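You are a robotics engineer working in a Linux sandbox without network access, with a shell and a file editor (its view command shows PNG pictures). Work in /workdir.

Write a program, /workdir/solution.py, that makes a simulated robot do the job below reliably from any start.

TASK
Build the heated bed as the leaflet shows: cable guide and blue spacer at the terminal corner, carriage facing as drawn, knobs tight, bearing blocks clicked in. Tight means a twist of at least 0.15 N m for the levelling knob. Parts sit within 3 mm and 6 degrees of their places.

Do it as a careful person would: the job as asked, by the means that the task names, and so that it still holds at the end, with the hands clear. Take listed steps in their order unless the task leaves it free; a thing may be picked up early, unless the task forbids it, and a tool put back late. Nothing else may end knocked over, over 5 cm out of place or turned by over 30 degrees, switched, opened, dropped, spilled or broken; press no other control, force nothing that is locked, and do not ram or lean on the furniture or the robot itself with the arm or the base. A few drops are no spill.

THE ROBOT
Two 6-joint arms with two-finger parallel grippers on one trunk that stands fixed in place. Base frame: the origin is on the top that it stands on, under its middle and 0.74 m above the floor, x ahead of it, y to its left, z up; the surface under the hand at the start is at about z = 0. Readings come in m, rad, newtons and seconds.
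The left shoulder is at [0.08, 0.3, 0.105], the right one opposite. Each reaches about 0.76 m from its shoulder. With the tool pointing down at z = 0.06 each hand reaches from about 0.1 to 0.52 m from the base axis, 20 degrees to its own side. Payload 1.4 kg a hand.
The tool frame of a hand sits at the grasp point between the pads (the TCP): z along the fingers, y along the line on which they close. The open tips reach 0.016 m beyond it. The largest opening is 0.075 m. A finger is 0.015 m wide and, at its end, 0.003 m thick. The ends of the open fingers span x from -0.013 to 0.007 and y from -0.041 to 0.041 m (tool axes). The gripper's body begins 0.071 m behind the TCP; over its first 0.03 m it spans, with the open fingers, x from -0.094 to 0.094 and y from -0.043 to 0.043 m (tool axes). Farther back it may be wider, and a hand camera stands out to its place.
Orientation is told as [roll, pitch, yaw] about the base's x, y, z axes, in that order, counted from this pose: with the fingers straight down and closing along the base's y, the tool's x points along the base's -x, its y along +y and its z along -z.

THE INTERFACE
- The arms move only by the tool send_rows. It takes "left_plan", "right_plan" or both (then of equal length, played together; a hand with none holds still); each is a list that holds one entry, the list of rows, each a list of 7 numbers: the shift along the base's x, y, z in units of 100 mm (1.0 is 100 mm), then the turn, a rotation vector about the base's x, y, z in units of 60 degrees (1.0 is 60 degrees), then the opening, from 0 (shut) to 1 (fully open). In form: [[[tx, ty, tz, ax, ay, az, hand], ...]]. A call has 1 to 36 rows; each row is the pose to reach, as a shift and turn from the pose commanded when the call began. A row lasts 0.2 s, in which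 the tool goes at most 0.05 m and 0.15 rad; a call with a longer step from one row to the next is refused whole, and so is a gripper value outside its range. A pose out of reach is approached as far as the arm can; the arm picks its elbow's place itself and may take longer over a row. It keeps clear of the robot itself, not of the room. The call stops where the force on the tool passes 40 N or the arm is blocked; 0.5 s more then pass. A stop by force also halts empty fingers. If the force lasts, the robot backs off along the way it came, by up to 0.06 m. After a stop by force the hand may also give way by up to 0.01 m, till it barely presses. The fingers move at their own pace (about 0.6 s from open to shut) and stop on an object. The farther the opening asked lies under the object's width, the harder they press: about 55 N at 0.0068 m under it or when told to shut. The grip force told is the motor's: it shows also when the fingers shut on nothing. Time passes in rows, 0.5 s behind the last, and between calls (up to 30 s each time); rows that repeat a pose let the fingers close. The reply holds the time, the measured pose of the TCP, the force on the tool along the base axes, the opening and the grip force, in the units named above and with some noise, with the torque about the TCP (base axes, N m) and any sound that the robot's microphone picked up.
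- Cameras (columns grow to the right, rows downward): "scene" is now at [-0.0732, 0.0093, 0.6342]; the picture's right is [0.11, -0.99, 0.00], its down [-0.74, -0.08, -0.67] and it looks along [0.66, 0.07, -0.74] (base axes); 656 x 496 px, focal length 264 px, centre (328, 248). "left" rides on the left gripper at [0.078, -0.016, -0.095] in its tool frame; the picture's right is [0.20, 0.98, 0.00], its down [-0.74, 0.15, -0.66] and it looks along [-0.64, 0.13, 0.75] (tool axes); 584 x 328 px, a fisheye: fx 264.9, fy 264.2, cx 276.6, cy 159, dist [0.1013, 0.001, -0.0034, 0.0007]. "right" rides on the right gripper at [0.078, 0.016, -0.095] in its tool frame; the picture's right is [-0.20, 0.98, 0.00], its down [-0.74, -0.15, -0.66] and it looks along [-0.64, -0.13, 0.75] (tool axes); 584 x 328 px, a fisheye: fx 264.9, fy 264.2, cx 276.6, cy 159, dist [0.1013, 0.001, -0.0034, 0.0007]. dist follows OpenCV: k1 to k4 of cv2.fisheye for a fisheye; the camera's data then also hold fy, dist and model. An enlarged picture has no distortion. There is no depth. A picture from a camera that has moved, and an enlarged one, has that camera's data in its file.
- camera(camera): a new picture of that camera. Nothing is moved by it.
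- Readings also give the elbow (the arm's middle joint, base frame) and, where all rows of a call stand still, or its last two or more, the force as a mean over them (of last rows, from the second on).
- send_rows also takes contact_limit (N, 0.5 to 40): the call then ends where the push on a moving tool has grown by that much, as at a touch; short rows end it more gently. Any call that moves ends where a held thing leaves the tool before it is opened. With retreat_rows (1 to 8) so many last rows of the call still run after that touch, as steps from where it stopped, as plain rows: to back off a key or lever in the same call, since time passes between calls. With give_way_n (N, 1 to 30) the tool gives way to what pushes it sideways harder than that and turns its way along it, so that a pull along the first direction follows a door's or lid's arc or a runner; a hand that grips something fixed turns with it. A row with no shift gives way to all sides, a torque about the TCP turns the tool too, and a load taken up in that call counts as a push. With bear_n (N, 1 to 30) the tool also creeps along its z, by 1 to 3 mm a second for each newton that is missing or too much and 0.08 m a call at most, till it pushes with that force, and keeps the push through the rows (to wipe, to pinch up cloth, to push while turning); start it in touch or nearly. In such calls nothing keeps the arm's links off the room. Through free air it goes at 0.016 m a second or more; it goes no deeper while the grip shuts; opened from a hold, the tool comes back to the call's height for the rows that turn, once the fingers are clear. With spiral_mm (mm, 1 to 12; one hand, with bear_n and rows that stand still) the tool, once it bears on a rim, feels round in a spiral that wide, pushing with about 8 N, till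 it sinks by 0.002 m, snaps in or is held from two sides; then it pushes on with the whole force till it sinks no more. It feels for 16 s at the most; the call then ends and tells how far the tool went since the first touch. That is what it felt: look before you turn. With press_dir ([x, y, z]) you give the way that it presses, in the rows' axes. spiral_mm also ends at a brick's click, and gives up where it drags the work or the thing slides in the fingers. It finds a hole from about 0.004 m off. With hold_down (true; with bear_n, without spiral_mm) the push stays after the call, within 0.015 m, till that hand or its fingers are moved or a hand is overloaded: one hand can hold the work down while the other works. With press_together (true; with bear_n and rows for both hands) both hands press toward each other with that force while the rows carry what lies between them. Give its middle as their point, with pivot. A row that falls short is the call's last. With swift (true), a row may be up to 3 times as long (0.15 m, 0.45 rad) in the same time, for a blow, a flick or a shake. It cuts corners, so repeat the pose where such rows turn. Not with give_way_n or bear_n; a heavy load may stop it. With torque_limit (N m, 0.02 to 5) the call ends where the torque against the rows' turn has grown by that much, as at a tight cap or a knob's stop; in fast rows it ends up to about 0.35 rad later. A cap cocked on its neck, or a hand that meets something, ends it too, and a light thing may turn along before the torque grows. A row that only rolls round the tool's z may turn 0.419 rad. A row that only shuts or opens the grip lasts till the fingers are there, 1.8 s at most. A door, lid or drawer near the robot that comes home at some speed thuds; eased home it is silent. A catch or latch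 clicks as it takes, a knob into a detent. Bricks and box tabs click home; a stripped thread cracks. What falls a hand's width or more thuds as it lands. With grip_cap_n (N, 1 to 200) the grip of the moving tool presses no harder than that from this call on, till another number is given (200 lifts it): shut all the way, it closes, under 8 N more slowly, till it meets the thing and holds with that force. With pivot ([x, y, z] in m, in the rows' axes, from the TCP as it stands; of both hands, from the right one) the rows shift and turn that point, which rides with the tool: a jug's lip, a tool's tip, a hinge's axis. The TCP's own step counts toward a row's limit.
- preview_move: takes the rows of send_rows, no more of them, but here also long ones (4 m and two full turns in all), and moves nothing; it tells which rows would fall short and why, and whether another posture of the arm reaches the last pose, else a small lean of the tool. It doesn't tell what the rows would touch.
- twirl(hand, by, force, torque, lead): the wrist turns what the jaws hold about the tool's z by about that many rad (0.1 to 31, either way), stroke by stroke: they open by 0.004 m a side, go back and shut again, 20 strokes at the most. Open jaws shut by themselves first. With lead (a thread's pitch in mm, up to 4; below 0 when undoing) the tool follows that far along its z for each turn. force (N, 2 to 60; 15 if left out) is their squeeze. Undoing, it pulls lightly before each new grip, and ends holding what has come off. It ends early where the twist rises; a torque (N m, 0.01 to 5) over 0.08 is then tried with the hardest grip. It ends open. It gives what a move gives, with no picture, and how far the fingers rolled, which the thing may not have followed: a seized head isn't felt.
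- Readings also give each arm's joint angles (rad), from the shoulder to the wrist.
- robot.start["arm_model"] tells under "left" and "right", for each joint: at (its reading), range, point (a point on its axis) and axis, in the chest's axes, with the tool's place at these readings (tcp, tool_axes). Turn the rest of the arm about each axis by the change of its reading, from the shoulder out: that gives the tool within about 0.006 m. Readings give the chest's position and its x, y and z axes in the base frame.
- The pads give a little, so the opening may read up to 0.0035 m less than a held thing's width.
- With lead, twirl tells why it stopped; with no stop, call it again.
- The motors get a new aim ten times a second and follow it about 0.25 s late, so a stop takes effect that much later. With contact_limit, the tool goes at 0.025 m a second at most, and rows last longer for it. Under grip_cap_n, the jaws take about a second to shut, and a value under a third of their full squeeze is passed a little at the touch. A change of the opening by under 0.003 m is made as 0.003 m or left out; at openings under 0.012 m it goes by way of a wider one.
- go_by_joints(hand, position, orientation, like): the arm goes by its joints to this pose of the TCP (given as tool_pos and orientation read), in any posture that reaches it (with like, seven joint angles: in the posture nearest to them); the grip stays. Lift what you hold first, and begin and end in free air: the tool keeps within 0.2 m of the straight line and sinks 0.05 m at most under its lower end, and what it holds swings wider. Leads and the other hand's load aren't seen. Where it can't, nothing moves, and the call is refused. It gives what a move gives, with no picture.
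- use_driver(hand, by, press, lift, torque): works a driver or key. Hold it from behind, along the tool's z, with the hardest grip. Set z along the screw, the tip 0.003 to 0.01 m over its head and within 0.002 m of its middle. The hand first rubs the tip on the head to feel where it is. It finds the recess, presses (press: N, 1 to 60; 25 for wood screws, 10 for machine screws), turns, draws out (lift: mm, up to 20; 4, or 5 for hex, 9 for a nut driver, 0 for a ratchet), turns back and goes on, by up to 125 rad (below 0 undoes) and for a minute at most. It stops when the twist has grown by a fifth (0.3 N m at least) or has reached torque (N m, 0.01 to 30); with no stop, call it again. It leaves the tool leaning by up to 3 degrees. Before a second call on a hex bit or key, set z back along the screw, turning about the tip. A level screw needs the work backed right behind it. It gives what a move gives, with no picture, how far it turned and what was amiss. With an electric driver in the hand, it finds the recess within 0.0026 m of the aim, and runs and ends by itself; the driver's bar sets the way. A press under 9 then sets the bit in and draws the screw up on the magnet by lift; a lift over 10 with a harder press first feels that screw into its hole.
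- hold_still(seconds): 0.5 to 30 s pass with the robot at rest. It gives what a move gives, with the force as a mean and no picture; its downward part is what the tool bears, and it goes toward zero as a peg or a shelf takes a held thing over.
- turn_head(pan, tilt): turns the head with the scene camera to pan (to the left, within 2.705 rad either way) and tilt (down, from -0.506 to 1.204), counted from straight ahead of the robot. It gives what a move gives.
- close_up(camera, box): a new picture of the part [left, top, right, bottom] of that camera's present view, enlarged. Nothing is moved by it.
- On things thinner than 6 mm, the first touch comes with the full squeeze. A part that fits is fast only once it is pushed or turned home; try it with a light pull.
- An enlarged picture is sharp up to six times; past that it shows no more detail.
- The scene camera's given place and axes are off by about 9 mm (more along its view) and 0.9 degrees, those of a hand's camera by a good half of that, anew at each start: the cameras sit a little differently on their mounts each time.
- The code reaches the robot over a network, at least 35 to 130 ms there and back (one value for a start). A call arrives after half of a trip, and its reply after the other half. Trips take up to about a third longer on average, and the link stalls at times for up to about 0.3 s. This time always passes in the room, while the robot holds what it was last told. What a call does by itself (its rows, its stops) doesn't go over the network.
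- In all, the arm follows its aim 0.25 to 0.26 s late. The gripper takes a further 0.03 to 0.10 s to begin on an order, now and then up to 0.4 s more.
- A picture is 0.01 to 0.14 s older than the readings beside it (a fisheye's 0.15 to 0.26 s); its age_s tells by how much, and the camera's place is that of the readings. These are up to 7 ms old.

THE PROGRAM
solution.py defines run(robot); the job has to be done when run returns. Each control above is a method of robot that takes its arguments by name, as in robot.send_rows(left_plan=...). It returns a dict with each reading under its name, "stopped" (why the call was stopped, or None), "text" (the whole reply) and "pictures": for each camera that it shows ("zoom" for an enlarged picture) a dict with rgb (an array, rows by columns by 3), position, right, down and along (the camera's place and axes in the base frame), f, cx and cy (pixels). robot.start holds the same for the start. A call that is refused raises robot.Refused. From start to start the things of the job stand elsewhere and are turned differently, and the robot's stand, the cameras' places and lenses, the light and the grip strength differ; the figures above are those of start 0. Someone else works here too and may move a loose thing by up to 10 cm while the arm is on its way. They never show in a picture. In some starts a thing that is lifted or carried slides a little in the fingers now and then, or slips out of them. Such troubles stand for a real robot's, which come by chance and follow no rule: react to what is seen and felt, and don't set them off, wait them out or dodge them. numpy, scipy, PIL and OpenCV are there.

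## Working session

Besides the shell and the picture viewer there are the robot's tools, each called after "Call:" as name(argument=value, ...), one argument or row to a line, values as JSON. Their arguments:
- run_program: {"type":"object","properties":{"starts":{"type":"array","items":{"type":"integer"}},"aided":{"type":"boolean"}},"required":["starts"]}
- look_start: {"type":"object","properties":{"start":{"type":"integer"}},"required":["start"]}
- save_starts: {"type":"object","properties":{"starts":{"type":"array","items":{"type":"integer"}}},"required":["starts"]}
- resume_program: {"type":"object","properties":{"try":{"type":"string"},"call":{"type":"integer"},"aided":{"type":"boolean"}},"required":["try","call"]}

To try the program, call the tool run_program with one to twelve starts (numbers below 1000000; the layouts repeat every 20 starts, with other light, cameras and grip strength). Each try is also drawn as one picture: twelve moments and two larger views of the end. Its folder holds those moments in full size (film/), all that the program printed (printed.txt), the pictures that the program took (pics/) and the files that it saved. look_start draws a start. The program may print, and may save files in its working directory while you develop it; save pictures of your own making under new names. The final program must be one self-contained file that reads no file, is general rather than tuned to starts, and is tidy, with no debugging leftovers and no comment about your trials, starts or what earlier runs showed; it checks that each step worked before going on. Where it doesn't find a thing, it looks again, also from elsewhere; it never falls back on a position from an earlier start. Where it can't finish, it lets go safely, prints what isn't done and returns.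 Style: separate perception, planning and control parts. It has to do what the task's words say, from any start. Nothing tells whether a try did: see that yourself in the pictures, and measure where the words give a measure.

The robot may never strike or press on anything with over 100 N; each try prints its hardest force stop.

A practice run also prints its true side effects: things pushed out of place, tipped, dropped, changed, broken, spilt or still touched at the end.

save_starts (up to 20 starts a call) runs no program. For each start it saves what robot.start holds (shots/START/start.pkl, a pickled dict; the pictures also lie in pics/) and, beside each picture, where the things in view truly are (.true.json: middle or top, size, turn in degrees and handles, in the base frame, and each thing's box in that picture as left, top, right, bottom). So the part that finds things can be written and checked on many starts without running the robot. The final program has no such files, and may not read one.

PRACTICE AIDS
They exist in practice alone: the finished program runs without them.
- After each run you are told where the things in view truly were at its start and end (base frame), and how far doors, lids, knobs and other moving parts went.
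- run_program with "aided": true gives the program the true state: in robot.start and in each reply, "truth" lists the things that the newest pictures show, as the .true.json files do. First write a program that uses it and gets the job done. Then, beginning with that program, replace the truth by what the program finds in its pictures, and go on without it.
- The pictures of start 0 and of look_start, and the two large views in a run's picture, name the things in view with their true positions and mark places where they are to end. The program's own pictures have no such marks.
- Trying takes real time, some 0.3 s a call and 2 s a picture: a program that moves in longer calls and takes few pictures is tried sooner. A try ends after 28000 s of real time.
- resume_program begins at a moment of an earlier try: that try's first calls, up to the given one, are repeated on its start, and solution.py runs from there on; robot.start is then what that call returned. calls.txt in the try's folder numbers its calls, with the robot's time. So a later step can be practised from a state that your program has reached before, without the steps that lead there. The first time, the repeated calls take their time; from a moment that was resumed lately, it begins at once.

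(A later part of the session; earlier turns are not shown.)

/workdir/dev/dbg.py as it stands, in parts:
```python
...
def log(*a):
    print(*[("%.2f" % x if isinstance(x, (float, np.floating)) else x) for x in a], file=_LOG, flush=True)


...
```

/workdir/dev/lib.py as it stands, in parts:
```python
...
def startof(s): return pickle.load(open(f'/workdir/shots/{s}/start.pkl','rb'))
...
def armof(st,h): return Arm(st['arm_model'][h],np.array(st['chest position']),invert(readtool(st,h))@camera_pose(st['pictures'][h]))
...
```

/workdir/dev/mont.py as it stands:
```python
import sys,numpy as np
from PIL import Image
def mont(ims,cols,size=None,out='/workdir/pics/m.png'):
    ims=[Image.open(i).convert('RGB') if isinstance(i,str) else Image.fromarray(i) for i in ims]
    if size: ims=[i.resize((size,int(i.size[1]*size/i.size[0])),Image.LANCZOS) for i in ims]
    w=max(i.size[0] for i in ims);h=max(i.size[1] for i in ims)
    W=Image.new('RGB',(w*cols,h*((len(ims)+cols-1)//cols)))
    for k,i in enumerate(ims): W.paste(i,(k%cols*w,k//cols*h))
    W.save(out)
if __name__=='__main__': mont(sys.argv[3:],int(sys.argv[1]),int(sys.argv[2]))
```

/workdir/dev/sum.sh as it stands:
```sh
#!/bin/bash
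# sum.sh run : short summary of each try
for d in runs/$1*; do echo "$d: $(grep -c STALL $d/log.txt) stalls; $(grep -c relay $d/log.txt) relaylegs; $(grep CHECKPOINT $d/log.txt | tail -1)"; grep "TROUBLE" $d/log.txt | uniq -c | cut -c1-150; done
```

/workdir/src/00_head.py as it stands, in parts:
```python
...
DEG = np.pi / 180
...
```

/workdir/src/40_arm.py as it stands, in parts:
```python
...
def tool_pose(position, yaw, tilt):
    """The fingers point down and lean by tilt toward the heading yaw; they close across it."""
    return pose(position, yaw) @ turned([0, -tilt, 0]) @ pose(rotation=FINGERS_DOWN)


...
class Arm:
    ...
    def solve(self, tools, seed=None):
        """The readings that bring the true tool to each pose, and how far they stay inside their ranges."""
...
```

```bash
cd /workdir && sq(){ sed -e 's/  */ /g' | cut -c1-${1:-200}; }; grep -B12 -A12 -m1 "TROUBLE" runs/040_start111/log.txt | sq 220; echo; grep -B6 -m2 "TROUBLE" runs/040_start108/log.txt | sq 250; echo;  grep -B6 -A8 -m1 "TROUBLE" runs/040_start106/log.txt | sq 200
```

```text
 fit knob ['d302'] [407.9 -166.1 27.3 | 10.0 0.0] -> [407.2 -166.2 31.1 | 0.8 1.2] 0.70 162 [0.04 0.05 0.07]
 fit knob ['d303'] [407.9 -166.1 27.3 | 20.0 0.0] -> [407.1 -166.1 31.0 | 31.0 1.1] 0.69 166 [0.02 0.06 0.06]
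 .782 t775.3 r n1 lag[ 0.9 -1.1 1. -0.2 0.7 2.2] at[ 409. -167.3 71.8] y127.6 F[4.2 1. 0.2] w53.7/0 Tz0.07 
 .783 t776.0 r n1 lag[ 0.6 0.3 1.1 -1.1 0.7 1.8] at[ 409.8 -166.5 53.7] y127.6 F[ 0.7 -0.1 2.6] w53.7/0 Tz0.04 
stroke 0 [ 407.15 -166.16 31.03] [-1.63 -0.98 -1.48 -0.12 0.2 -0.14] [('hea', [0.318, -0.077, 0.017], -90.0, 0), ('lev', [0.403, 0.009, 0.032], -108.0, 0), ('lev', [0.233, 0.008, 0.032], -9.0, 0), ('lev', [0.403, -0.161,
 .784 t777.5 r n1 lag[ 0.8 0.3 1. -1.2 0.7 2. ] at[ 409.2 -166.9 53.2] y127.6 F[-0.5 1.6 2.7] w38.1/52 Tz0.00 {'grip_cap_n': 200} 
 .785 t782.1 r n14 lag[ 0.4 -0.8 1.3 -0.1 -0.3 2.1] at[ 405.7 -160.7 53. ] y-81.8 F[-0.7 -1.2 0.5] w38.1/52 Tz0.10 {'swift': True, 'torque_limit': 0.2} 
 .786 t783.1 r n1 lag[ 0.4 -0.8 0.9 0. -0.4 2. ] at[ 404.2 -161.5 51.2] y-81.8 F[ 2.8 -0.1 1.6] w54.1/0 Tz0.07 
 .787 t785.9 r n11 lag[ 0.5 -1.6 1.1 -0.1 0.4 1.3] at[ 409.8 -172.9 49.5] y126.9 F[2. 1.5 1.1] w54.1/0 Tz-0.06 {'swift': True} 
 fit knob ['d304'] [407.2 -166.2 31.0 | 0.0 0.0] -> [406.6 -167.4 30.5 | 0.5 1.0] 0.50 116 [0.05 0.07 0.07]
 fit knob ['d305'] [407.2 -166.2 31.0 | 10.0 0.0] -> [406.4 -167.2 30.2 | 0.4 0.5] 0.48 111 [0.05 0.07 0.06]
 fit knob ['d306'] [407.2 -166.2 31.0 | 20.0 0.0] -> [406.4 -167.2 30.2 | 30.4 0.5] 0.46 106 [0.02 0.08 0.06]
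TROUBLE tighten the knob is not seen on its stud
CHECKPOINT trouble 789 calls 789 time 785.90 real 921
 .790 t787.1 r n1 lag[ 0.5 -0.5 0.8 -0.6 0.3 1.5] at[ 409.6 -172.6 48.8] y127.0 F[ 1.9 -0.4 1. ] w54.1/0 Tz0.00 
 .791 t788.1 r n1 lag[ 0.5 -0.5 0.8 -0.6 0.3 1.6] at[ 409.5 -172.6 48.9] y127.0 F[0.9 1.9 0.5] w59.8/0 Tz-0.01 
 .792 t789.3 r n3 lag[ 0.6 -1.2 -0.4 0.3 0.2 1.6] at[ 410.3 -174.7 94.9] y126.9 F[-1.4 0.5 -2.7] w59.8/0 Tz-0.04 
 parts d307 []
sweep right 29 172.00 3.60
 .795 t791.1 r n1 lag[ 1.1 -1.2 1.1 -1.3 -0.2 2.1] at[ 410.5 -169.9 82.3] y127.1 F[3.4 1.3 1.4] w54.1/0 Tz0.05 
 .796 t792.2 r n2 lag[ 1.1 -0.8 0.9 -1.2 0.7 2. ] at[ 409.7 -169.8 68.1] y127.2 F[2.3 0.2 0.3] w54.1/0 Tz0.05 
 fit knob ['d308'] [407.9 -166.1 27.3 | 0.0 0.0] -> [406.9 -165.8 30.4 | 1.0 1.0] 0.68 155 [0.04 0.06 0.07]
 fit knob ['d309'] [407.9 -166.1 27.3 | 10.0 0.0] -> [406.9 -165.8 30.4 | 1.0 1.0] 0.67 154 [0.04 0.06 0.07]
 fit knob ['d310'] [407.9 -166.1 27.3 | 20.0 0.0] -> [406.9 -165.8 30.4 | 31.0 0.9] 0.68 155 [0.02 0.07 0.07]
 .799 t793.5 r n1 lag[ 1. 0. 0.5 -0.7 0.7 2.1] at[ 411.1 -166.4 67.3] y127.6 F[-1.6 -1.2 0.7] w54.1/0 Tz-0.02 

 preview [59.4 -126.4 13.9 | 10.8 152.0] left hand would fall short: row 3, 4, 5, 6 (row 3: joint 6 at its end (1 is at the shoulder); short by 0.157 m and 2.304 rad; another posture of the a
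 preview [59.3 -126.4 13.7 | -169.2 156.0] every row is in reach
leg cable guide right -90 -24.00 [73.3 -127.6 0.0 | 100.8 0.0] [413.4 74.6 4.0 | -101.2 0.0] 0.93 -1.61
 .98 t94.7 r n15 lag[-0. 0.5 0.4 -0.3 -0.5 0.1] at[ 60.3 -128.4 76.7] y10.8 F[ 1.2 -0.5 2.2] w32.4/0 Tz0.07 
 .99 t95.7 r n2 lag[-0.3 0.2 0.8 -0.8 0.3 -0.4] at[ 61.3 -129.4 62.4] y10.8 F[-0.3 0.3 1.6] w32.4/0 Tz-0.06 
 parts d038 []
TROUBLE fill the cable guide is not where it was
--
 preview [59.9 -125.1 13.9 | 15.0 152.0] left hand would fall short: row 3, 4, 5, 6 (row 3: joint 6 at its end (1 is at the shoulder); short by 0.159 m and 2.374 rad; another posture of the a
 preview [59.8 -125.1 13.7 | -165.0 156.0] every row is in reach
leg cable guide right -90 -24.00 [73.6 -125.5 -0.0 | 105.0 0.0] [413.4 74.6 4.0 | -101.2 0.0] -1.07 -1.61
 .119 t110.1 r n15 lag[ 0.6 0.2 0.2 -0. -0.4 0.8] at[ 62.9 -128.9 74.1] y14.9 F[ 0.1 -2. 1.1] w32.4/0 Tz0.05 
 .120 t111.1 r n2 lag[ 0.5 0.2 0.1 -0.1 0.6 0.6] at[ 61.8 -129.2 60.4] y14.8 F[0.8 0. 1. ] w32.4/0 Tz0.01 
 parts d045 []
TROUBLE fill the cable guide is not where it was

 .318 t273.8 l n1 lag[-0.1 0.4 0.4 -0.8 -0.5 -0.2] at[236.2 354.6 33.3] y-9.0 F[0.3 0. 1.9] w29.7/0 Tz-0.07 
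 .319 t274.6 l n1 lag[-0.3 0.2 0.6 -0.8 -0.5 -0.6] at[236.4 355.7 28.6] y-8.9 F[ 0.4 -0.9 2. ] w29.7/0 Tz0.06 
 fit carriage ['d101'] [236.0 355.5 0.9 | -99.2 0.0] -> [236.3 355.7 0.8 | -98.9 0.4] 0.80 686 [0.02 0.03 0.04]
 .321 t276.0 l n1 lag[-0.3 0.3 0.5 -0.8 -0.7 -0.4] at[236.6 355.9 28.5] y-9.1 F[ 0.7 -0.5 2.1] w15.6/48 Tz-0.02 {'grip_cap_n': 50} 
 .322 t276.8 l n1 lag[-0.3 -1.1 -0.8 0.9 -0.5 -0.5] at[236.6 355.7 43.2] y-9.1 F[ 0.4 -1. -4.5] w15.6/47 Tz0.01 
CHECKPOINT held carriage calls 322 time 276.80 real 285
TROUBLE fill no clear way for the hand
CHECKPOINT trouble 322 calls 322 time 276.80 real 286
 .323 t278.5 l n1 lag[-0.2 0. -0.1 0.3 -0.2 -0.2] at[237. 355.8 43.2] y-9.1 F[-0.1 -0.5 -0.9] w15.6/47 Tz0.00 
 .324 t279.5 l n2 lag[-0.3 -1. -0.8 1.2 -0.2 -0.3] at[237.9 356. 75.5] y-9.1 F[-0.6 -0.8 -5.6] w15.6/48 Tz0.04 
 preview [256.6 349.0 19.0 | -180.0 180.0] every row is in reach
 preview [256.6 349.0 19.0 | -180.0 180.0] every row is in reach
 .327 t281.1 l n2 lag[ 0.1 0.3 -0.8 -0. -0.4 0.4] at[260.1 350.1 53.2] y-0.4 F[-3. -0.6 -2.5] w15.6/48 Tz-0.06 
 .328 t282.1 l n2 lag[ 0.2 0.3 0.1 -0.3 0.5 0.2] at[258.7 349.7 39. ] y-0.2 F[ 0.1 0.9 -0.4] w15.6/48 Tz-0.02 
 fit carriage ['d102'] [258.1 349.5 11.0 | -90.0 0.4] -> [258.2 348.3 11.2 | -90.0 0.5] 0.83 732 [0.02 0.03 0.04]
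```

```bash
cd /workdir && python3 dev/mont.py 3 420 runs/040_start111/d301* runs/040_start111/d304* runs/040_start108/d038* runs/040_start110/d314* runs/040_start110/d317* runs/040_start108/film/*_05* 2>&1 | tail -1; ls runs/040_start108/film | head -3; grep -B3 "^sweep" runs/040_start110/log.txt | grep -v "^ *\." | cut -c1-160 | tail -22 | head -14
```

```text
FileNotFoundError: [Errno 2] No such file or directory: 'runs/040_start108/film/*_05*'
00_0s.png
01_14s.png
02_38s.png
  parts d321 [('kn', '[478.0 40.8 4.0 | 0.0 0.0]'), ('kn', '[270.8 192.5 4.0 | 15.0 0.0]')]
sweep right 12 165.00 1.16
--
  parts d325 []
sweep right 12 165.00 1.16
--
  parts d329 []
sweep right 12 165.00 1.16
--
  parts d333 []
sweep right 12 165.00 1.16
--
  parts d340 [('kn', '[558.2 20.4 0.0 | 0.0 0.0]'), ('be', '[500.5 -75.6 0.0 | 75.0 0.0]')]
sweep right 12 165.00 1.16
```

```bash
cd /workdir && python3 dev/mont.py 3 420 runs/040_start111/d301* runs/040_start111/d304* runs/040_start108/d038* runs/040_start110/d314* runs/040_start110/d317* runs/040_start108/film/04*
```

```text
(no output)
```

View /workdir/pics/m.png

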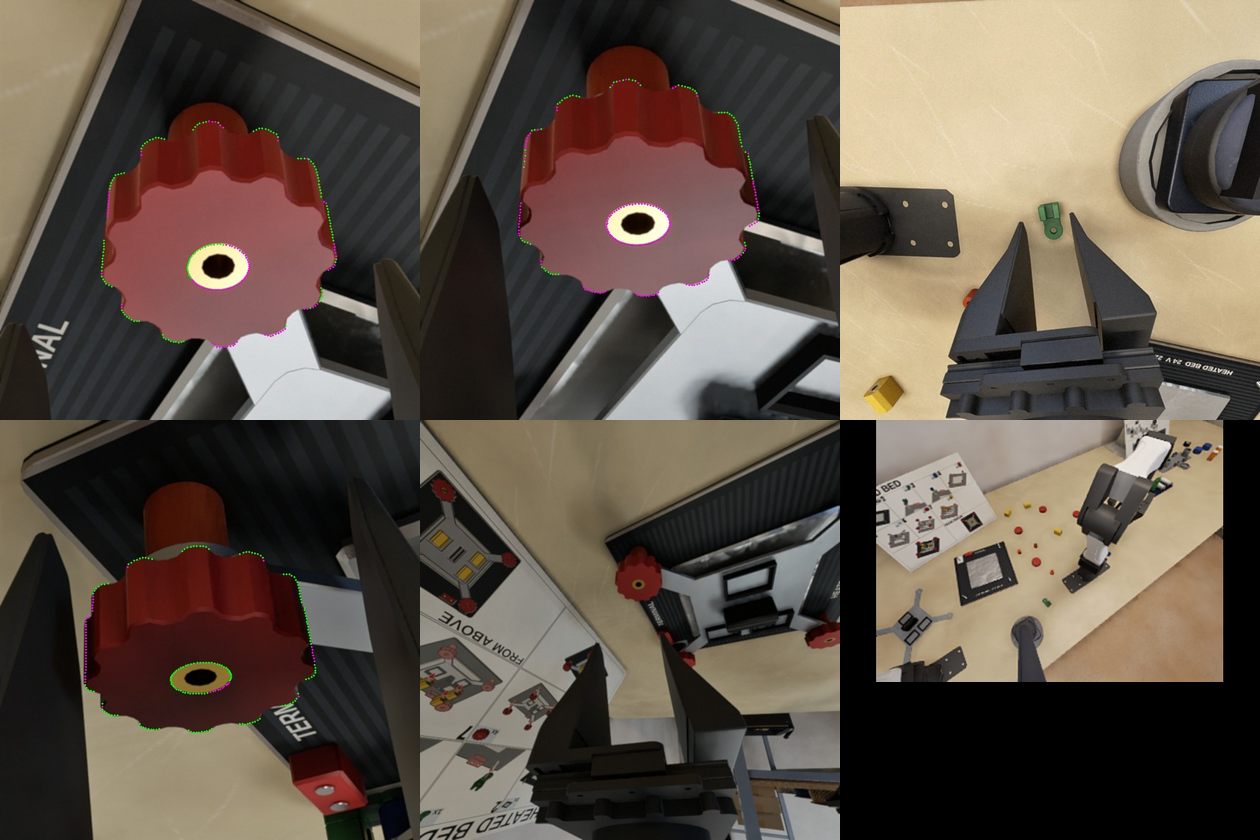

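```bash
cd /workdir && ls runs/040_start110 | grep -v "^d[0-9]\|^ck_" ; grep -m2 -h "commanded pose" -r runs/0[0-3]*/log.txt runs/0[0-3]*/printed.txt 2>/dev/null | awk 'length>260' | head -2 | cut -c1-600; head -5 runs/040_start110/calls.txt | cut -c1-200
python3 - <<'E'
import re,glob,numpy as np
np.set_printoptions(precision=2,suppress=True,linewidth=170)
for f in sorted(glob.glob('runs/040_*/log.txt')):
    rows={('l',0):[],('l',1):[],('r',0):[],('r',1):[]};st={'l':0,'r':0}
    for l in open(f):
        m=re.match(r'\s+\.\d+ t\S+ (\w) n(\d+) lag\[(.*?)\] at\[(.*?)\]',l)
        if not m: continue
        if 'stopped' in l: st[m[1]]=1; continue
        if int(m[2])>1 and 'swift' not in l: rows[m[1],st[m[1]]].append([float(x) for x in m[3].split()])
    print(f[9:17],*['%s%d n%d %s'%(*k,len(v),np.median(v,0).round(1)) for k,v in rows.items() if len(v)>5])
E
```

```text
calls.txt
film
film.png
fits.pkl
log.txt
pics
printed.txt
solution.py
   .261 t252.7 l n2 d[0. 0. 0.] at[273.57 157.27  34.63] y-112.5 F[-0.1 -0.7  0.3] w15.1/4 Tz0.01 {'bear_n': 4, 'spiral_mm': 4, 'press_dir': [0, 0, -1]} stopped in row 2 (left hand): it sank and bears again, or is held from two sides; the commanded pose is now the measured one ['the left tool went since the first touch: [0.0005, -0.0012, -0.0144]', 'stopped in row 2 (left hand): it sank and bears again, or is held from two sides; the commanded pose is now the measured one']
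   .474 t447.4 r n29 d[-7.8  -0.12  0.5 ] at[239.86  -8.26  38.87] y-40.6 F[-0.2 -0.4 -0.1] w38.6/27 Tz-0.08 {'torque_limit': 0.2} stopped in row 29 (right hand): the torque grew by the amount asked; the commanded pose is now the measured one ['stopped in row 29 (right hand): the torque grew by the amount asked; the commanded pose is now the measured one']
1 2.8 s send_rows
2 5.6 s send_rows
3 6.8 s turn_head
4 6.9 s camera
5 7.4 s close_up
start101 l0 n8 [ 0.  -0.5  0.2  0.1  0.1  0. ] r0 n19 [-0.1 -0.3 -0.1 -0.2  0.  -0.1]
start102
start103 l0 n22 [ 0.  -0.2  0.2 -0.2  0.1 -0.2] l1 n10 [ 0.   0.   0.2  0.3  0.2 -0.3] r0 n92 [0.2 0.  0.2 0.2 0.2 0.2]
start104 l0 n8 [-0.2 -0.6  0.7  0.1  0.2 -0.2]
start105
start106 l0 n45 [-0.1  0.   0.2 -0.5  0.1  0. ] l1 n11 [ 0.   0.  -0.2  0.7  0.  -1. ] r0 n57 [ 0.1 -0.2  0.3 -0.5  0.1  0.2] r1 n21 [-0.1 -0.6  0.4 -0.7  0.   1. ]
start107 l0 n9 [-0.1  0.   0.   0.6  0.3 -0.3] r0 n80 [ 0.   0.4  0.1 -0.3  0.5  0.3]
start108 l0 n11 [ 0.  -0.6  0.2 -0.2  0.4  0. ] r0 n73 [-0.1  0.3  0.2 -0.2  0.1  0.1]
start109 l0 n16 [ 0.  -0.7  0.   0.2  0.2 -0. ] r0 n85 [-0.1  0.3  0.2 -0.4  0.3  0.2]
start110 l0 n64 [-0.1 -0.4  0.4 -0.1 -0.1  0. ] l1 n8 [-0.1 -0.3  0.2  0.   0.1 -0.8] r0 n89 [ 0.1  0.4 -0.5  0.4 -0.1  0.4] r1 n27 [ 0.   0.1  0.2 -0.5  0.3  1. ]
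start111 l0 n30 [ 0.1 -0.4  0.2 -0.4  0.3  0.2] l1 n52 [ 0.2 -0.4 -0.1  0.8  0.  -0.5] r0 n46 [-0.1  0.1  0.  -0.   0.   0. ] r1 n100 [ 0.2  0.1  0.   0.  -0.1  1.3]
start114 l0 n8 [-0.2 -0.  -0.   0.5  0.2 -0. ] r0 n80 [-0.1  0.3  0.1 -0.1  0.  -0. ]
```

```bash
cd /workdir && cat > dev/t24.py <<'E'
from lib import *
A=armof(startof(0),'right')
print(A.limits.T/DEG)
for z in (0.02,0.06):
  print('z',z)
  for r in (0.44,0.48,0.52,0.56,0.6,0.64,0.68):
    j,room=A.solve([tool_pose(A.foot+[r,0,z],0,t*DEG) for t in (0,8,15,22,28,35,42,50,58)])
    print(r,np.where(room>-1,j[:,2],np.nan),np.where(room>-1,j[:,3],np.nan)[[0,-1]])
E
cd dev; python3 t24.py; cd ..; python3 - <<'E'
import re,glob,numpy as np
# drift during grip calls against elbow angle is not logged; list far grips instead
for f in sorted(glob.glob('runs/0[34]*/log.txt'))[-14:]:
    prev=None
    for l in open(f):
        m=re.match(r'\s+\.(\d+) t\S+ (\w) n(\d+) lag\[(.*?)\] at\[(.*?)\]',l)
        if not m: continue
        p=np.array(m[5].split(),float)
        if 'grip_cap' in l and prev is not None and np.linalg.norm(p-prev)>4: print(f[5:17],m[1],m[2],p,'r=%.0f'%np.hypot(p[0]-80,abs(p[1]-(300 if m[2]=='l' else -300))),(p-prev).round(1))
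        prev=p
E
```

```text
[[-148.  -88.    2.  -88.    2. -118.]
 [ 173.  118.  175.   88.  178.  118.]]
z 0.02
0.44 [0.89 1.19 1.41 1.6  1.75 1.91 2.06 2.22 2.36] [ 1.32 -0.46]
0.48 [ nan 0.8  1.11 1.35 1.52 1.71 1.87 2.04 2.19] [  nan -0.41]
0.52 [ nan  nan 0.64 1.03 1.26 1.47 1.66 1.84 2.  ] [  nan -0.34]
0.56 [ nan  nan  nan 0.4  0.89 1.19 1.41 1.62 1.79] [  nan -0.26]
0.6 [ nan  nan  nan  nan  nan 0.78 1.11 1.37 1.56] [  nan -0.16]
0.64 [ nan  nan  nan  nan  nan  nan 0.62 1.04 1.29] [  nan -0.04]
0.68 [ nan  nan  nan  nan  nan  nan  nan 0.09 0.93] [ nan 0.13]
z 0.06
0.44 [0.69 1.05 1.29 1.49 1.65 1.82 1.97 2.14 2.29] [ 1.5  -0.28]
0.48 [ nan 0.54 0.96 1.23 1.42 1.61 1.78 1.96 2.12] [  nan -0.25]
0.52 [ nan  nan  nan 0.87 1.13 1.37 1.57 1.77 1.94] [ nan -0.2]
0.56 [ nan  nan  nan  nan 0.7  1.07 1.32 1.55 1.73] [  nan -0.13]
0.6 [ nan  nan  nan  nan  nan 0.55 0.99 1.28 1.5 ] [  nan -0.04]
0.64 [ nan  nan  nan  nan  nan  nan  nan 0.93 1.22] [ nan 0.08]
0.68 [ nan  nan  nan  nan  nan  nan  nan  nan 0.82] [ nan 0.26]
040_start110 100 l [ 251.1 -210.7   28.7] r=539 [ 0.3 -2.2  3.8]
040_start110 730 r [489.5  34.5  58.3] r=529 [0.2 0.2 4.2]
040_start110 745 r [492.   35.8  70.7] r=532 [ 3.   2.5 14.2]
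```

```bash
cd /workdir && cat > dev/slips.py <<'E'
import re,glob,sys,numpy as np
for f in sorted(glob.glob('runs/%s*/log.txt'%sys.argv[1])):
    name='';n=0
    for l in open(f):
        if l.startswith('leg'): name=l[4:18]
        if 'CHECKPOINT held' in l: n+=1
        m=re.match(r'\s+in tool .*\] \[(.*?)\]\s*$',l)
        if m:
            v=np.array(m[1].split(),float)
            if abs(v[:3]).max()>float(sys.argv[2]) or abs(v[3:5]).max()>4: print('  ',f[5:17],name,v.round(1))
    print(f[5:17],n,'lifts')
E
python3 dev/slips.py 040 2.2 | grep -v " 0 lifts"; dev/sum.sh 040 | grep -v TROUBLE | grep -v " 0 stalls"; grep -h "  seat " runs/040_start{103,106,110,111}/log.txt | sed -e 's/  */ /g' | awk '{k=$2; a[k]=a[k] "\n" $0} END{for(k in a) if(k!="knob" && k!="orange" && k!="blue") print a[k]}' | cut -c1-80
```

```text
040_start103 14 lifts
040_start106 15 lifts
040_start109 2 lifts
   040_start110 blue spacer le [ 2.7  0.6  3.   0.7 -0.1 -0. ]
   040_start110 bearing block  [ 1.9 -0.4 -3.4  0.5 -3.3  1. ]
   040_start110 bearing block  [-2.2  0.9 -2.7 16.3  6.6  8.6]
040_start110 14 lifts
040_start111 12 lifts
runs/040_start106: 2 stalls; 2 relaylegs; CHECKPOINT end calls 1124 time 1195.10 real 1377
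runs/040_start111: 7 stalls; 0 relaylegs; CHECKPOINT end calls 1650 time 1515.60 real 1752

 seat carriage [-0.01 0.18 0.08 0.38 0.3 0.24] 0.74
 seat carriage [ 0.68 -0.18 0.9 -0.07 -0.05 0.03] 0.77
 seat carriage [-0.36 0.47 0.51 0.16 0.04 0.12] 0.76
 seat carriage [-0.38 0.74 0.95 0.05 0.02 -0.1 ] 0.80

 seat bearing block 2 [-1.07 0.46 0.63 0.7 0.61 -1.53] 0.95
 seat bearing block 1 [-0.03 0.12 1.22 0.61 0.35 -1.11] 1.00
 seat bearing block 3 [-0.88 -0.02 0.54 0.02 -0.81 0.63] 0.89
 seat bearing block 1 [ 0.69 -0.93 1.15 0.12 0.15 -0.12] 0.94
 seat bearing block 3 [ 0.93 -0.7 1.02 -0.37 -0.12 0.08] 0.98
 seat bearing block 2 [ 1.79 -1.1 1.03 -0.2 1.15 -0.42] 0.83
 seat bearing block 1 [-0.55 0.18 0.88 -0.08 -0.02 0.47] 0.98
 seat bearing block 2 [ 0.96 -0.37 2.15 -0.41 -0.27 -0.43] 0.93
 seat bearing block 3 [-0.77 -0.02 1.11 0.03 -0.24 1.16] 0.89
 seat bearing block 2 [ 0.08 0.59 1.2 0.52 0.29 -0.48] 0.99
 seat bearing block 1 [-0.66 0.31 1.24 0.65 0.03 -0.18] 0.85

 seat cable guide [-0.96 -0.45 -3.92 -1.57 -0.64 0. ] 0.85
 seat cable guide [-0.7 0.06 -0.12 0.09 -0.56 -0.02] 0.95
 seat cable guide [ 0.37 -0.8 -0.07 0.51 0.65 0. ] 0.90
 seat cable guide [ 0.28 -1.22 -1.15 0.91 1.09 -0.28] 0.93
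```

```bash
cd /workdir && wc -l src/*.py && cat src/00_head.py src/10_models.py
```

```text
   230 src/00_head.py
   226 src/10_models.py
   164 src/20_fit.py
   146 src/30_find.py
   103 src/35_bench.py
   117 src/40_arm.py
   294 src/50_plan.py
   244 src/60_hand.py
   506 src/70_job.py
  2030 total
"""Builds the heated bed of the leaflet with a two-armed robot.

The file has six parts:
  geometry    poses and convex solids
  models      shapes of the parts, the leaflet and the gripper
  perception  pictures, colour search and edge fitting
  planning    arm kinematics, calibration, clearances and grasps
  control     moving one hand in calibrated coordinates
  job         the steps of the leaflet, each with its check

Lengths are in metres and angles in radians unless a name or MM says otherwise.
A pose is a 4 x 4 matrix.  Every part has its origin in the middle of its
underside (the cable guide under its eye) and its z axis up.
"""
import re
from collections import namedtuple
from copy import copy
from functools import lru_cache, partial
from itertools import product

import cv2
import numpy as np
from scipy.optimize import least_squares
from scipy.spatial import ConvexHull
from scipy.spatial.transform import Rotation

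MM = 1e-3
DEG = np.pi / 180
UP = np.array([0.0, 0.0, 1.0])


class Trouble(Exception):
    """A step did not work; the message says what was seen or felt."""


# ----------------------------------------------------------------------------
# Geometry
# ----------------------------------------------------------------------------

def pose(position=(0, 0, 0), yaw=0.0, rotation=None):
    result = np.eye(4)
    c, s = np.cos(yaw), np.sin(yaw)
    result[:3, :3] = [[c, -s, 0], [s, c, 0], [0, 0, 1]] if rotation is None else rotation
    result[:3, 3] = position
    return result


def turned(vector):
    """The pose that turns by a rotation vector."""
    return pose(rotation=cv2.Rodrigues(np.asarray(vector, float))[0])


def motion(vector):
    """The pose given by a shift and a rotation vector."""
    return pose(vector[:3]) @ turned(vector[3:])


def rotation_vector(transform):
    return Rotation.from_matrix(transform[..., :3, :3]).as_rotvec()


def motion_vector(transform):
    return np.r_[transform[:3, 3], rotation_vector(transform)]


def invert(transform):
    return np.linalg.inv(transform)


def apply(transform, points):
    return np.asarray(points) @ transform[:3, :3].T + transform[:3, 3]


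def difference(goal, start):
    """The shift and the turn about the base's axes that lead from one pose to another."""
    return np.r_[goal[:3, 3] - start[:3, 3], rotation_vector(goal @ invert(start))]


def advanced(start, change):
    return pose(start[:3, 3] + change[:3], rotation=turned(change[3:])[:3, :3] @ start[:3, :3])


def raised(transform, height):
    return pose(height * UP) @ transform


def yaw_of(transform):
    return np.arctan2(transform[1, 0], transform[0, 0])


def lean_of(transform):
    """The angle between a pose's z axis and the vertical."""
    return np.arccos(np.clip(transform[2, 2], -1, 1))


def levelled(transform, height=0.0):
    """The same place and heading, upright at the given height."""
    return pose([transform[0, 3], transform[1, 3], height], yaw_of(transform))


def ground_gap(first, second):
    return np.linalg.norm(first[:2, 3] - second[:2, 3])


def wrap(angle, period=2 * np.pi):
    return (angle + period / 2) % period - period / 2


def ramp(value, low, high):
    return np.clip((value - low) / (high - low), 0, 1)


def unit(vectors):
    return vectors / (np.linalg.norm(vectors, axis=-1, keepdims=True) + 1e-12)


def line_edges(start, end, outward, step):
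    """Samples of a straight edge as rows of point, tangent and outward direction."""
    start, end = np.asarray(start, float), np.asarray(end, float)
    count = max(2, int(np.linalg.norm(end - start) / step))
    share = (np.arange(count)[:, None] + 0.5) / count
    return np.c_[start + share * (end - start), np.tile(np.r_[unit(end - start), outward], (count, 1))]


def rectangle_edges(x0, x1, y0, y1, z, step, trim=0.0):
    """The sides at y0, x1, y1 and x0 of a level rectangle, without its corners."""
    return [line_edges((x0 + trim, y0, z), (x1 - trim, y0, z), (0, -1, 0), step),
            line_edges((x1, y0 + trim, z), (x1, y1 - trim, z), (1, 0, 0), step),
            line_edges((x0 + trim, y1, z), (x1 - trim, y1, z), (0, 1, 0), step),
            line_edges((x0, y0 + trim, z), (x0, y1 - trim, z), (-1, 0, 0), step)]


def circle_edges(centre, radius, step):
    angles = np.linspace(0, 2 * np.pi, max(12, int(2 * np.pi * radius / step)), endpoint=False)
    out = np.c_[np.cos(angles), np.sin(angles), 0 * angles]
    return np.c_[centre + radius * out, np.cross(UP, out), out]


class Solid:
    """A convex body given by its corners."""

    def __init__(self, corners):
        corners = np.asarray(corners, float)
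        hull = ConvexHull(corners)
        self.corners = corners[np.sort(hull.vertices)]
        pairs = np.unique(np.sort(hull.simplices[:, [0, 1, 1, 2, 2, 0]].reshape(-1, 2)), axis=0)
        self.seams = np.searchsorted(np.sort(hull.vertices), pairs)
        self.planes = np.unique(hull.equations.round(7), axis=0)
        self.centre = self.corners.mean(0)
        self.radius = np.linalg.norm(self.corners - self.centre, axis=1).max()

    def moved(self, transform):
        other = copy(self)
        other.corners = apply(transform, self.corners)
        other.planes = self.planes @ invert(transform)
        other.centre = apply(transform, self.centre)
        return other

    def distance(self, points):
        """A lower bound of the distance to the body; negative inside."""
        return (points @ self.planes[:, :3].T + self.planes[:, 3]).max(-1)

    def hides(self, eye, points, margin, beyond=False):
        """Whether the sight lines to the points (or on past them) meet the body."""
        rays = points - eye
        aside = np.linalg.norm(np.cross(unit(rays), self.centre - eye), axis=1)
        near = np.flatnonzero(aside < self.radius + 2 * abs(margin))
        room = margin - self.planes[:, :3] @ eye - self.planes[:, 3]
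        rate = rays[near] @ self.planes[:, :3].T
        share = room / np.where(abs(rate) < 1e-12, 1e-12, rate)
        enter = np.where(rate < 0, share, 0).max(1, initial=0)
        leave = np.where(rate >= 0, share, np.inf).min(1, initial=np.inf if beyond else 1)
        hidden = np.zeros(len(points), bool)
        hidden[near] = enter < leave
        return hidden

    def rim(self, eye, step):
        """Edge samples along the body's silhouette as seen from the eye."""
        along = unit(self.centre - eye)
        across = unit(np.cross(along, np.eye(3)[np.argmin(abs(along))]))
        rays = self.corners - eye
        flat = np.c_[rays @ across, rays @ np.cross(along, across)] / np.maximum(rays @ along, MM)[:, None]
        order = cv2.convexHull((flat * 1000).astype(np.float32), returnPoints=False)[:, 0]
        start = self.corners[order]
        side = np.roll(start, -1, axis=0) - start
        length = np.linalg.norm(np.cross(side, along), axis=1) + 1e-12
        ends = np.cumsum(length)
        at = np.arange(step / 2, ends[-1], step)
        index = np.searchsorted(ends, at)
        points = start[index] + side[index] * (1 - (ends[index] - at) / length[index])[:, None]
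        return np.c_[points, unit(side[index]), points - self.centre]


def box(x0, x1, y0, y1, z0, z1, bevel=0.0):
    """A box with bevelled edges; all measures in mm."""
    middle = np.array([x0 + x1, y0 + y1, z0 + z1]) / 2
    half = abs(np.array([x1 - x0, y1 - y0, z1 - z0])) / 2
    return Solid([(middle + np.multiply(signs, half - bevel * (1 - axis))) * MM
                  for signs in product((-1, 1), repeat=3) for axis in np.eye(3)])


def cylinder(radius, z0, z1, bevel=0.0, at=(0, 0), sides=40):
    """An upright cylinder with bevelled rims; all measures in mm."""
    angles = np.linspace(0, 2 * np.pi, sides, endpoint=False)
    rings = ((radius - bevel, z0), (radius, z0 + bevel), (radius, z1 - bevel), (radius - bevel, z1))
    return Solid(np.vstack([np.c_[at[0] + r * np.cos(angles), at[1] + r * np.sin(angles), np.full(sides, z)]
                            for r, z in rings]) * MM)


def prism(outline, z0, z1):
    """An upright prism on a convex outline; all measures in mm."""
    return Solid([np.array([x, y, z]) * MM for x, y in outline for z in (z0, z1)])


def placed(solids, transform):
    return [solid.moved(transform) for solid in solids]


def unhidden(edges, solids, eye, margin, beyond=False):
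    """The edge samples that none of the solids hides."""
    for solid in solids:
        edges = edges[~solid.hides(eye, edges[:, :3], margin, beyond)]
    return edges


def silhouette(solids, eye, step, fillers=()):
    """Edge samples of the outline of several solids taken as one body."""
    bodies = list(solids) + list(fillers)
    return np.vstack([unhidden(solid.rim(eye, step), [b for b in bodies if b is not solid], eye, 0.25 * MM, True)
                      for solid in solids])


# ----------------------------------------------------------------------------
# Models
# ----------------------------------------------------------------------------

def paint(hue, spread, saturation):
    """A test that gives 1 for colours of this hue (in degrees) and saturation, else 0."""
    def likeness(rgb):
        red, green, blue = rgb[..., 0], rgb[..., 1], rgb[..., 2]
        top = np.maximum(np.maximum(red, green), blue)
        strength = (top - np.minimum(np.minimum(red, green), blue)) / (top + 4)
        angle = np.arctan2(3 ** 0.5 * (green - blue), 2 * red - green - blue) / DEG
        return (ramp(strength, saturation - 0.07, saturation + 0.07) * ramp(top, 15, 30)
                * ramp(spread - abs(wrap(angle - hue, 360)), -3, 3))
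    return likeness


RED, ORANGE, YELLOW = paint(-2, 13, 0.33), paint(17, 11, 0.47), paint(46, 14, 0.52)
GREEN, BLUE, BRASS = paint(133, 51, 0.3), paint(222, 25, 0.47), paint(44, 20, 0.3)


def warmth(rgb):
    return (rgb[..., 0] - rgb[..., 2]) / (rgb.max(-1) + 4)


def brightening(inner, outer):
    return np.log((outer.mean(-1) + 8) / (inner.mean(-1) + 8))


def darker(inner, outer):
    return ramp(brightening(inner, outer), 0.2, 0.6)


def lighter(inner, outer):
    return darker(outer, inner)


def black_inside(inner, outer):
    return darker(inner, outer) * ramp(inner.mean(-1), 85, 65)


def black_on_table(inner, outer):
    return black_inside(inner, outer) * ramp(warmth(outer), 0.05, 0.12)


def grey_on_black(inner, outer):
    return black_inside(outer, inner) * ramp(warmth(inner), 0.2, 0.12)


def grey_on_other(inner, outer):
    on_table = ramp(warmth(outer) - warmth(inner), 0.08, 0.18) * ramp(inner.mean(-1), 35, 55)
    return np.maximum(on_table, grey_on_black(inner, outer))


def stripe(inner, outer):
    return ramp(brightening(outer, inner), 0.04, 0.12) * ramp(inner.mean(-1), 95, 75)


class Shape:
    """A kind of part: its exact and rough solids, its colour and the turn after which it looks the same."""

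    def __init__(self, name, solids, rough, colour=None, period=2 * np.pi, hole=None, fillers=()):
        self.name, self.colour, self.period, self.hole = name, colour, period, hole
        self.solids, self.rough, self.fillers = solids, rough, list(fillers)
        self.corners = np.vstack([solid.corners for solid in self.solids])
        self.hull = Solid(self.corners)
        self.centre = (self.corners.min(0) + self.corners.max(0)) / 2
        self.height = self.corners[:, 2].max()
        self.radius = np.linalg.norm(self.corners - self.centre, axis=1).max()

    def step(self, eye, f):
        """The spacing of edge samples that comes to some four pixels."""
        return 4 * np.linalg.norm(eye - self.centre) / f

    def outline(self, eye, f, reach):
        """The edges seen from the eye, in groups of samples, colour test and weight."""
        def leaves(inner, outer):
            return self.colour(inner) * (1 - self.colour(outer))

        step = self.step(eye, f)
        rim = silhouette(self.solids, eye, step, self.fillers)
        # Seen at a grazing angle, a top face may shine too pale for its colour to be told.
        grazing = eye[2] - self.height < 0.4 * np.linalg.norm(eye[:2])
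        groups = [(rim[rim[:, 2] < self.height - MM] if grazing else rim, leaves, 1.0)]
        if self.hole and reach < self.hole[0] * 4 / step and eye[2] > self.hole[1]:
            radius, height, test = self.hole
            groups.append((unhidden(circle_edges(height * UP, radius, step), self.solids[1:], eye, -MM), test, 0.5))
        return groups


STUD_PITCH, STUD_TOP, BED_TOP = 85 * MM, 34 * MM, 4 * MM
STUDS = np.array([(-1, 1, 0), (1, 1, 0), (1, -1, 0), (-1, -1, 0)]) * STUD_PITCH
POCKETS = np.array([(-36, 24, 3), (-36, -24, 3), (36, 0, 3)]) * MM
POCKET_DEPTH = 6 * MM


class Bed(Shape):
    """The bed as it lies; the first stud is the one at the terminal corner."""

    def __init__(self):
        self.studs = [cylinder(2.5, 4, 34, 0.9, stud[:2] / MM, 12) for stud in STUDS]
        self.raised = [box(-62, 62, -62, 62, 4, 9.5), box(-63, -29, 92, 111, 4, 16)]
        body = [box(-110, 110, -110, 110, 0, 4)] + self.raised
        super().__init__("heated bed", body + self.studs, body + [box(-2.5, 2.5, -2.5, 2.5, 4, 34).moved(pose(stud))
                                                                  for stud in STUDS])
        step = 2.5 * MM
        self.decal = np.vstack(rectangle_edges(*np.array([-108, 108, -108, 108, 4]) * MM, step, 3 * MM))
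        self.pad = np.vstack(rectangle_edges(*np.array([-62, 62, -62, 62, 7]) * MM, 2 * step, 4 * MM))
        sides = rectangle_edges(*np.array([-97.2, -72.9, 72.9, 108, 4]) * MM, step / 2, 2 * MM)
        self.patch = np.vstack([sides[0], sides[1], sides[3]])
        lines = [(2.537 + 5.21 * k + 1.32 * side, side) for k in range(-20, 20) for side in (-1, 1)]
        stripes = np.vstack([line_edges((-0.1, y * MM, BED_TOP), (0.1, y * MM, BED_TOP), (0, side, 0), 8 * MM)
                             for y, side in lines])
        x, y = stripes[:, 0] / MM, stripes[:, 1] / MM
        printed = ((abs(x) < 57) & (abs(y) > 84)) | ((x < -70) & (y > 70))
        self.stripes = stripes[~printed & (np.maximum(abs(x), abs(y)) > 66)]

    def outline(self, eye, f, reach):
        def flat(edges):
            return unhidden(edges, self.raised + self.studs, eye, MM)

        groups = [(flat(self.decal), black_on_table if reach > 8 else black_inside, 1.0)]
        if reach > 5:
            return groups + [(self.pad, grey_on_black, 0.5)]
        sights = self.stripes[:, :3] - eye
        widths = 2.6 * MM * f * np.hypot(sights[:, 0], sights[:, 2]) / (sights ** 2).sum(1)
        shafts = np.vstack([stud.rim(eye, 1.5 * MM) for stud in self.studs])
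        shafts = shafts[(abs(shafts[:, 5]) > 0.99) & (np.linalg.norm(shafts[:, :3] - eye, axis=1) < f * 0.5 * MM)]
        return groups + [(flat(self.patch), grey_on_black, 1.0), (shafts, grey_on_black, 0.5),
                         (flat(self.stripes[widths > reach + 1]), stripe, 0.5)]


class Carriage(Shape):
    def __init__(self):
        self.plate = [box(-54.45, 54.45, -49.5, 49.5, 0, 3)]
        for stud in STUDS:
            self.plate.append(box(50, 120, -8.55, 8.55, 0, 3).moved(pose(yaw=np.arctan2(stud[1], stud[0]))))
            self.plate.append(cylinder(11.35, 0, 3, at=stud[:2] / MM, sides=24))
        self.clamp = box(-7.6, 7.6, -21.7, 21.7, 2.4, 28, 0.6)
        self.frames = [box(-14.3, 14.3, -19.3, 19.3, 0, 6).moved(pose(pocket)) for pocket in POCKETS]
        arms = [box(-132, 132, -10, 10, 0, 3).moved(pose(yaw=side * 45 * DEG)) for side in (-1, 1)]
        super().__init__("carriage", self.plate + self.frames + [self.clamp],
                         self.plate[:1] + arms + self.frames + [box(-8, 8, -22, 22, 3, 28)])

    def outline(self, eye, f, reach):
        step, black = self.step(eye, f), self.frames + [self.clamp]
        groups = [(unhidden(silhouette(self.plate, eye, 1.5 * step), black, eye, 0.3 * MM), grey_on_other, 1.0),
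                  (silhouette(black, eye, step), black_inside, 1.0)]
        if reach * step / 4 > 3 * MM:
            return groups
        insides = []
        for x, y, z in POCKETS:
            floor, rim = (rectangle_edges(x - a, x + a, y - b, y + b, z + h, step, 4 * MM)
                          for a, b, h in np.array([(11.4, 16.3, 0), (11.85, 16.75, 5.9)]) * MM)
            insides += [low if (eye - low[0, :3]) @ low[0, 6:] < 0 else high for low, high in zip(floor, rim)]
        return groups + [(unhidden(np.vstack(insides), [self.clamp], eye, 0.5 * MM), grey_on_black, 1.0)]


def brass_on_red(inner, outer):
    return BRASS(inner) * RED(outer)


def make_knob():
    lobe = prism([(19.88, 0), (19.64, 1.57), (19.64, -1.57), (17.6, 3.07), (17.6, -3.07)], 0, 13)
    return Shape("knob", [lobe.moved(pose(yaw=k * 30 * DEG)) for k in range(12)], [cylinder(20.4, 0, 13, sides=12)],
                 RED, 30 * DEG, (5.2 * MM, 13 * MM, brass_on_red), [cylinder(18.3, 0, 13, sides=24)])


def make_guide():
    prongs = [box(3 * side, 9 * side, 13, 26, 3, 17, 0.8) for side in (-1, 1)]
    solids = [cylinder(9, 0, 4.2, 0.8), box(-8, 8, 0, 15, 0, 4.2, 0.8), box(-9, 9, 13, 26, 0, 8, 0.8)] + prongs
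    return Shape("cable guide", solids, [box(-9, 9, -9, 13, 0, 4.2), box(-9, 9, 13, 26, 0, 17)], GREEN)


def make_spacer(name, height, colour):
    return Shape(name, [cylinder(8, 0, height, 0.6)], [cylinder(8.3, 0, height, sides=10)], colour, 0.0,
                 (2.93 * MM, (height - 0.6) * MM, darker))


def yellow_crease(inner, outer):
    return YELLOW(inner) * YELLOW(outer) * ramp(abs(brightening(inner, outer)), 0.03, 0.1)


class Block(Shape):
    def __init__(self):
        section = ((10.3, 0), (11, 0.7), (11, 21), (7, 26))
        corners = [(x * side, y, z) for x, z in section for side in (-1, 1) for y in (-16, 16)]
        solids = [Solid(np.array(corners) * MM)]
        super().__init__("bearing block", solids, solids, YELLOW, np.pi)
        self.creases = np.vstack([line_edges(*np.array([(x * side, y, z) for y in (-13, 13)]) * MM, (side, 0, 1), MM)
                                  for x, z in section[-2:] for side in (-1, 1)])

    def outline(self, eye, f, reach):
        """The silhouette, and the creases within it, which tell how the block leans."""
        inside = self.creases[self.hull.hides(eye, self.creases[:, :3], -0.5 * MM, True)]
        creases = unhidden(inside, self.solids, eye, -0.3 * MM)
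        return super().outline(eye, f, reach) + [(creases, yellow_crease, 1.0)] * (reach < 13)


BED, CARRIAGE, KNOB, GUIDE, BLOCK = Bed(), Carriage(), make_knob(), make_guide(), Block()
SHORT_SPACER, TALL_SPACER = make_spacer("blue spacer", 14, BLUE), make_spacer("orange spacer", 18, ORANGE)
SMALL_SHAPES = (KNOB, BLOCK, GUIDE, TALL_SPACER, SHORT_SPACER)

# A sheet of 420 by 297 mm that leans back from the middle of its lower edge.
LEAFLET = Solid(np.array([(x, y, z) for x, z in ((0, 0), (193, 0), (135, 265)) for y in (-210, 210)]) * MM)

FINGER_TIP = 16 * MM
# Cross-sections of a finger from its tip back: z, least x, greatest x and thickness, in mm in the tool's frame.
FINGER_SECTIONS = ((16, -5, 6, 3), (0, -20, 6.5, 6), (-20, -37, 6.5, 14), (-35, -50, 6.5, 22), (-55, -90, 6.5, 36))
FINGER = [Solid(np.array([(x, y, z) for z, x0, x1, thickness in pair for x in (x0, x1) for y in (0, thickness)]) * MM)
          for pair in zip(FINGER_SECTIONS, FINGER_SECTIONS[1:])]
FINGER.append(box(-98, 12, -40, 50, -95, -52))
WRIST = [box(-80, -8, -36, 36, -220, -95),
         box(-18, 18, -36, 36, -32, 4).moved(pose([78 * MM, 0, -95 * MM]) @ turned([0, -40 * DEG, 0]))]


def fingers(width):
    """The solids of the fingers and their slides in the tool's frame, for an opening."""
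    sides = [pose([0, side * width / 2, 0], rotation=np.diag([1, side, 1])) for side in (-1, 1)]
    return [solid.moved(side) for side in sides for solid in FINGER]


# The arm's turret and the camera's mast, each with the berth that the robot gives it.
TURRET = [cylinder(58, 0, 200, sides=12), box(-37, 37, -101, 101, 0, 6)]
MAST = [cylinder(52, 0, 60, sides=12), box(-100, 42, -42, 42, 0, 600)]
```

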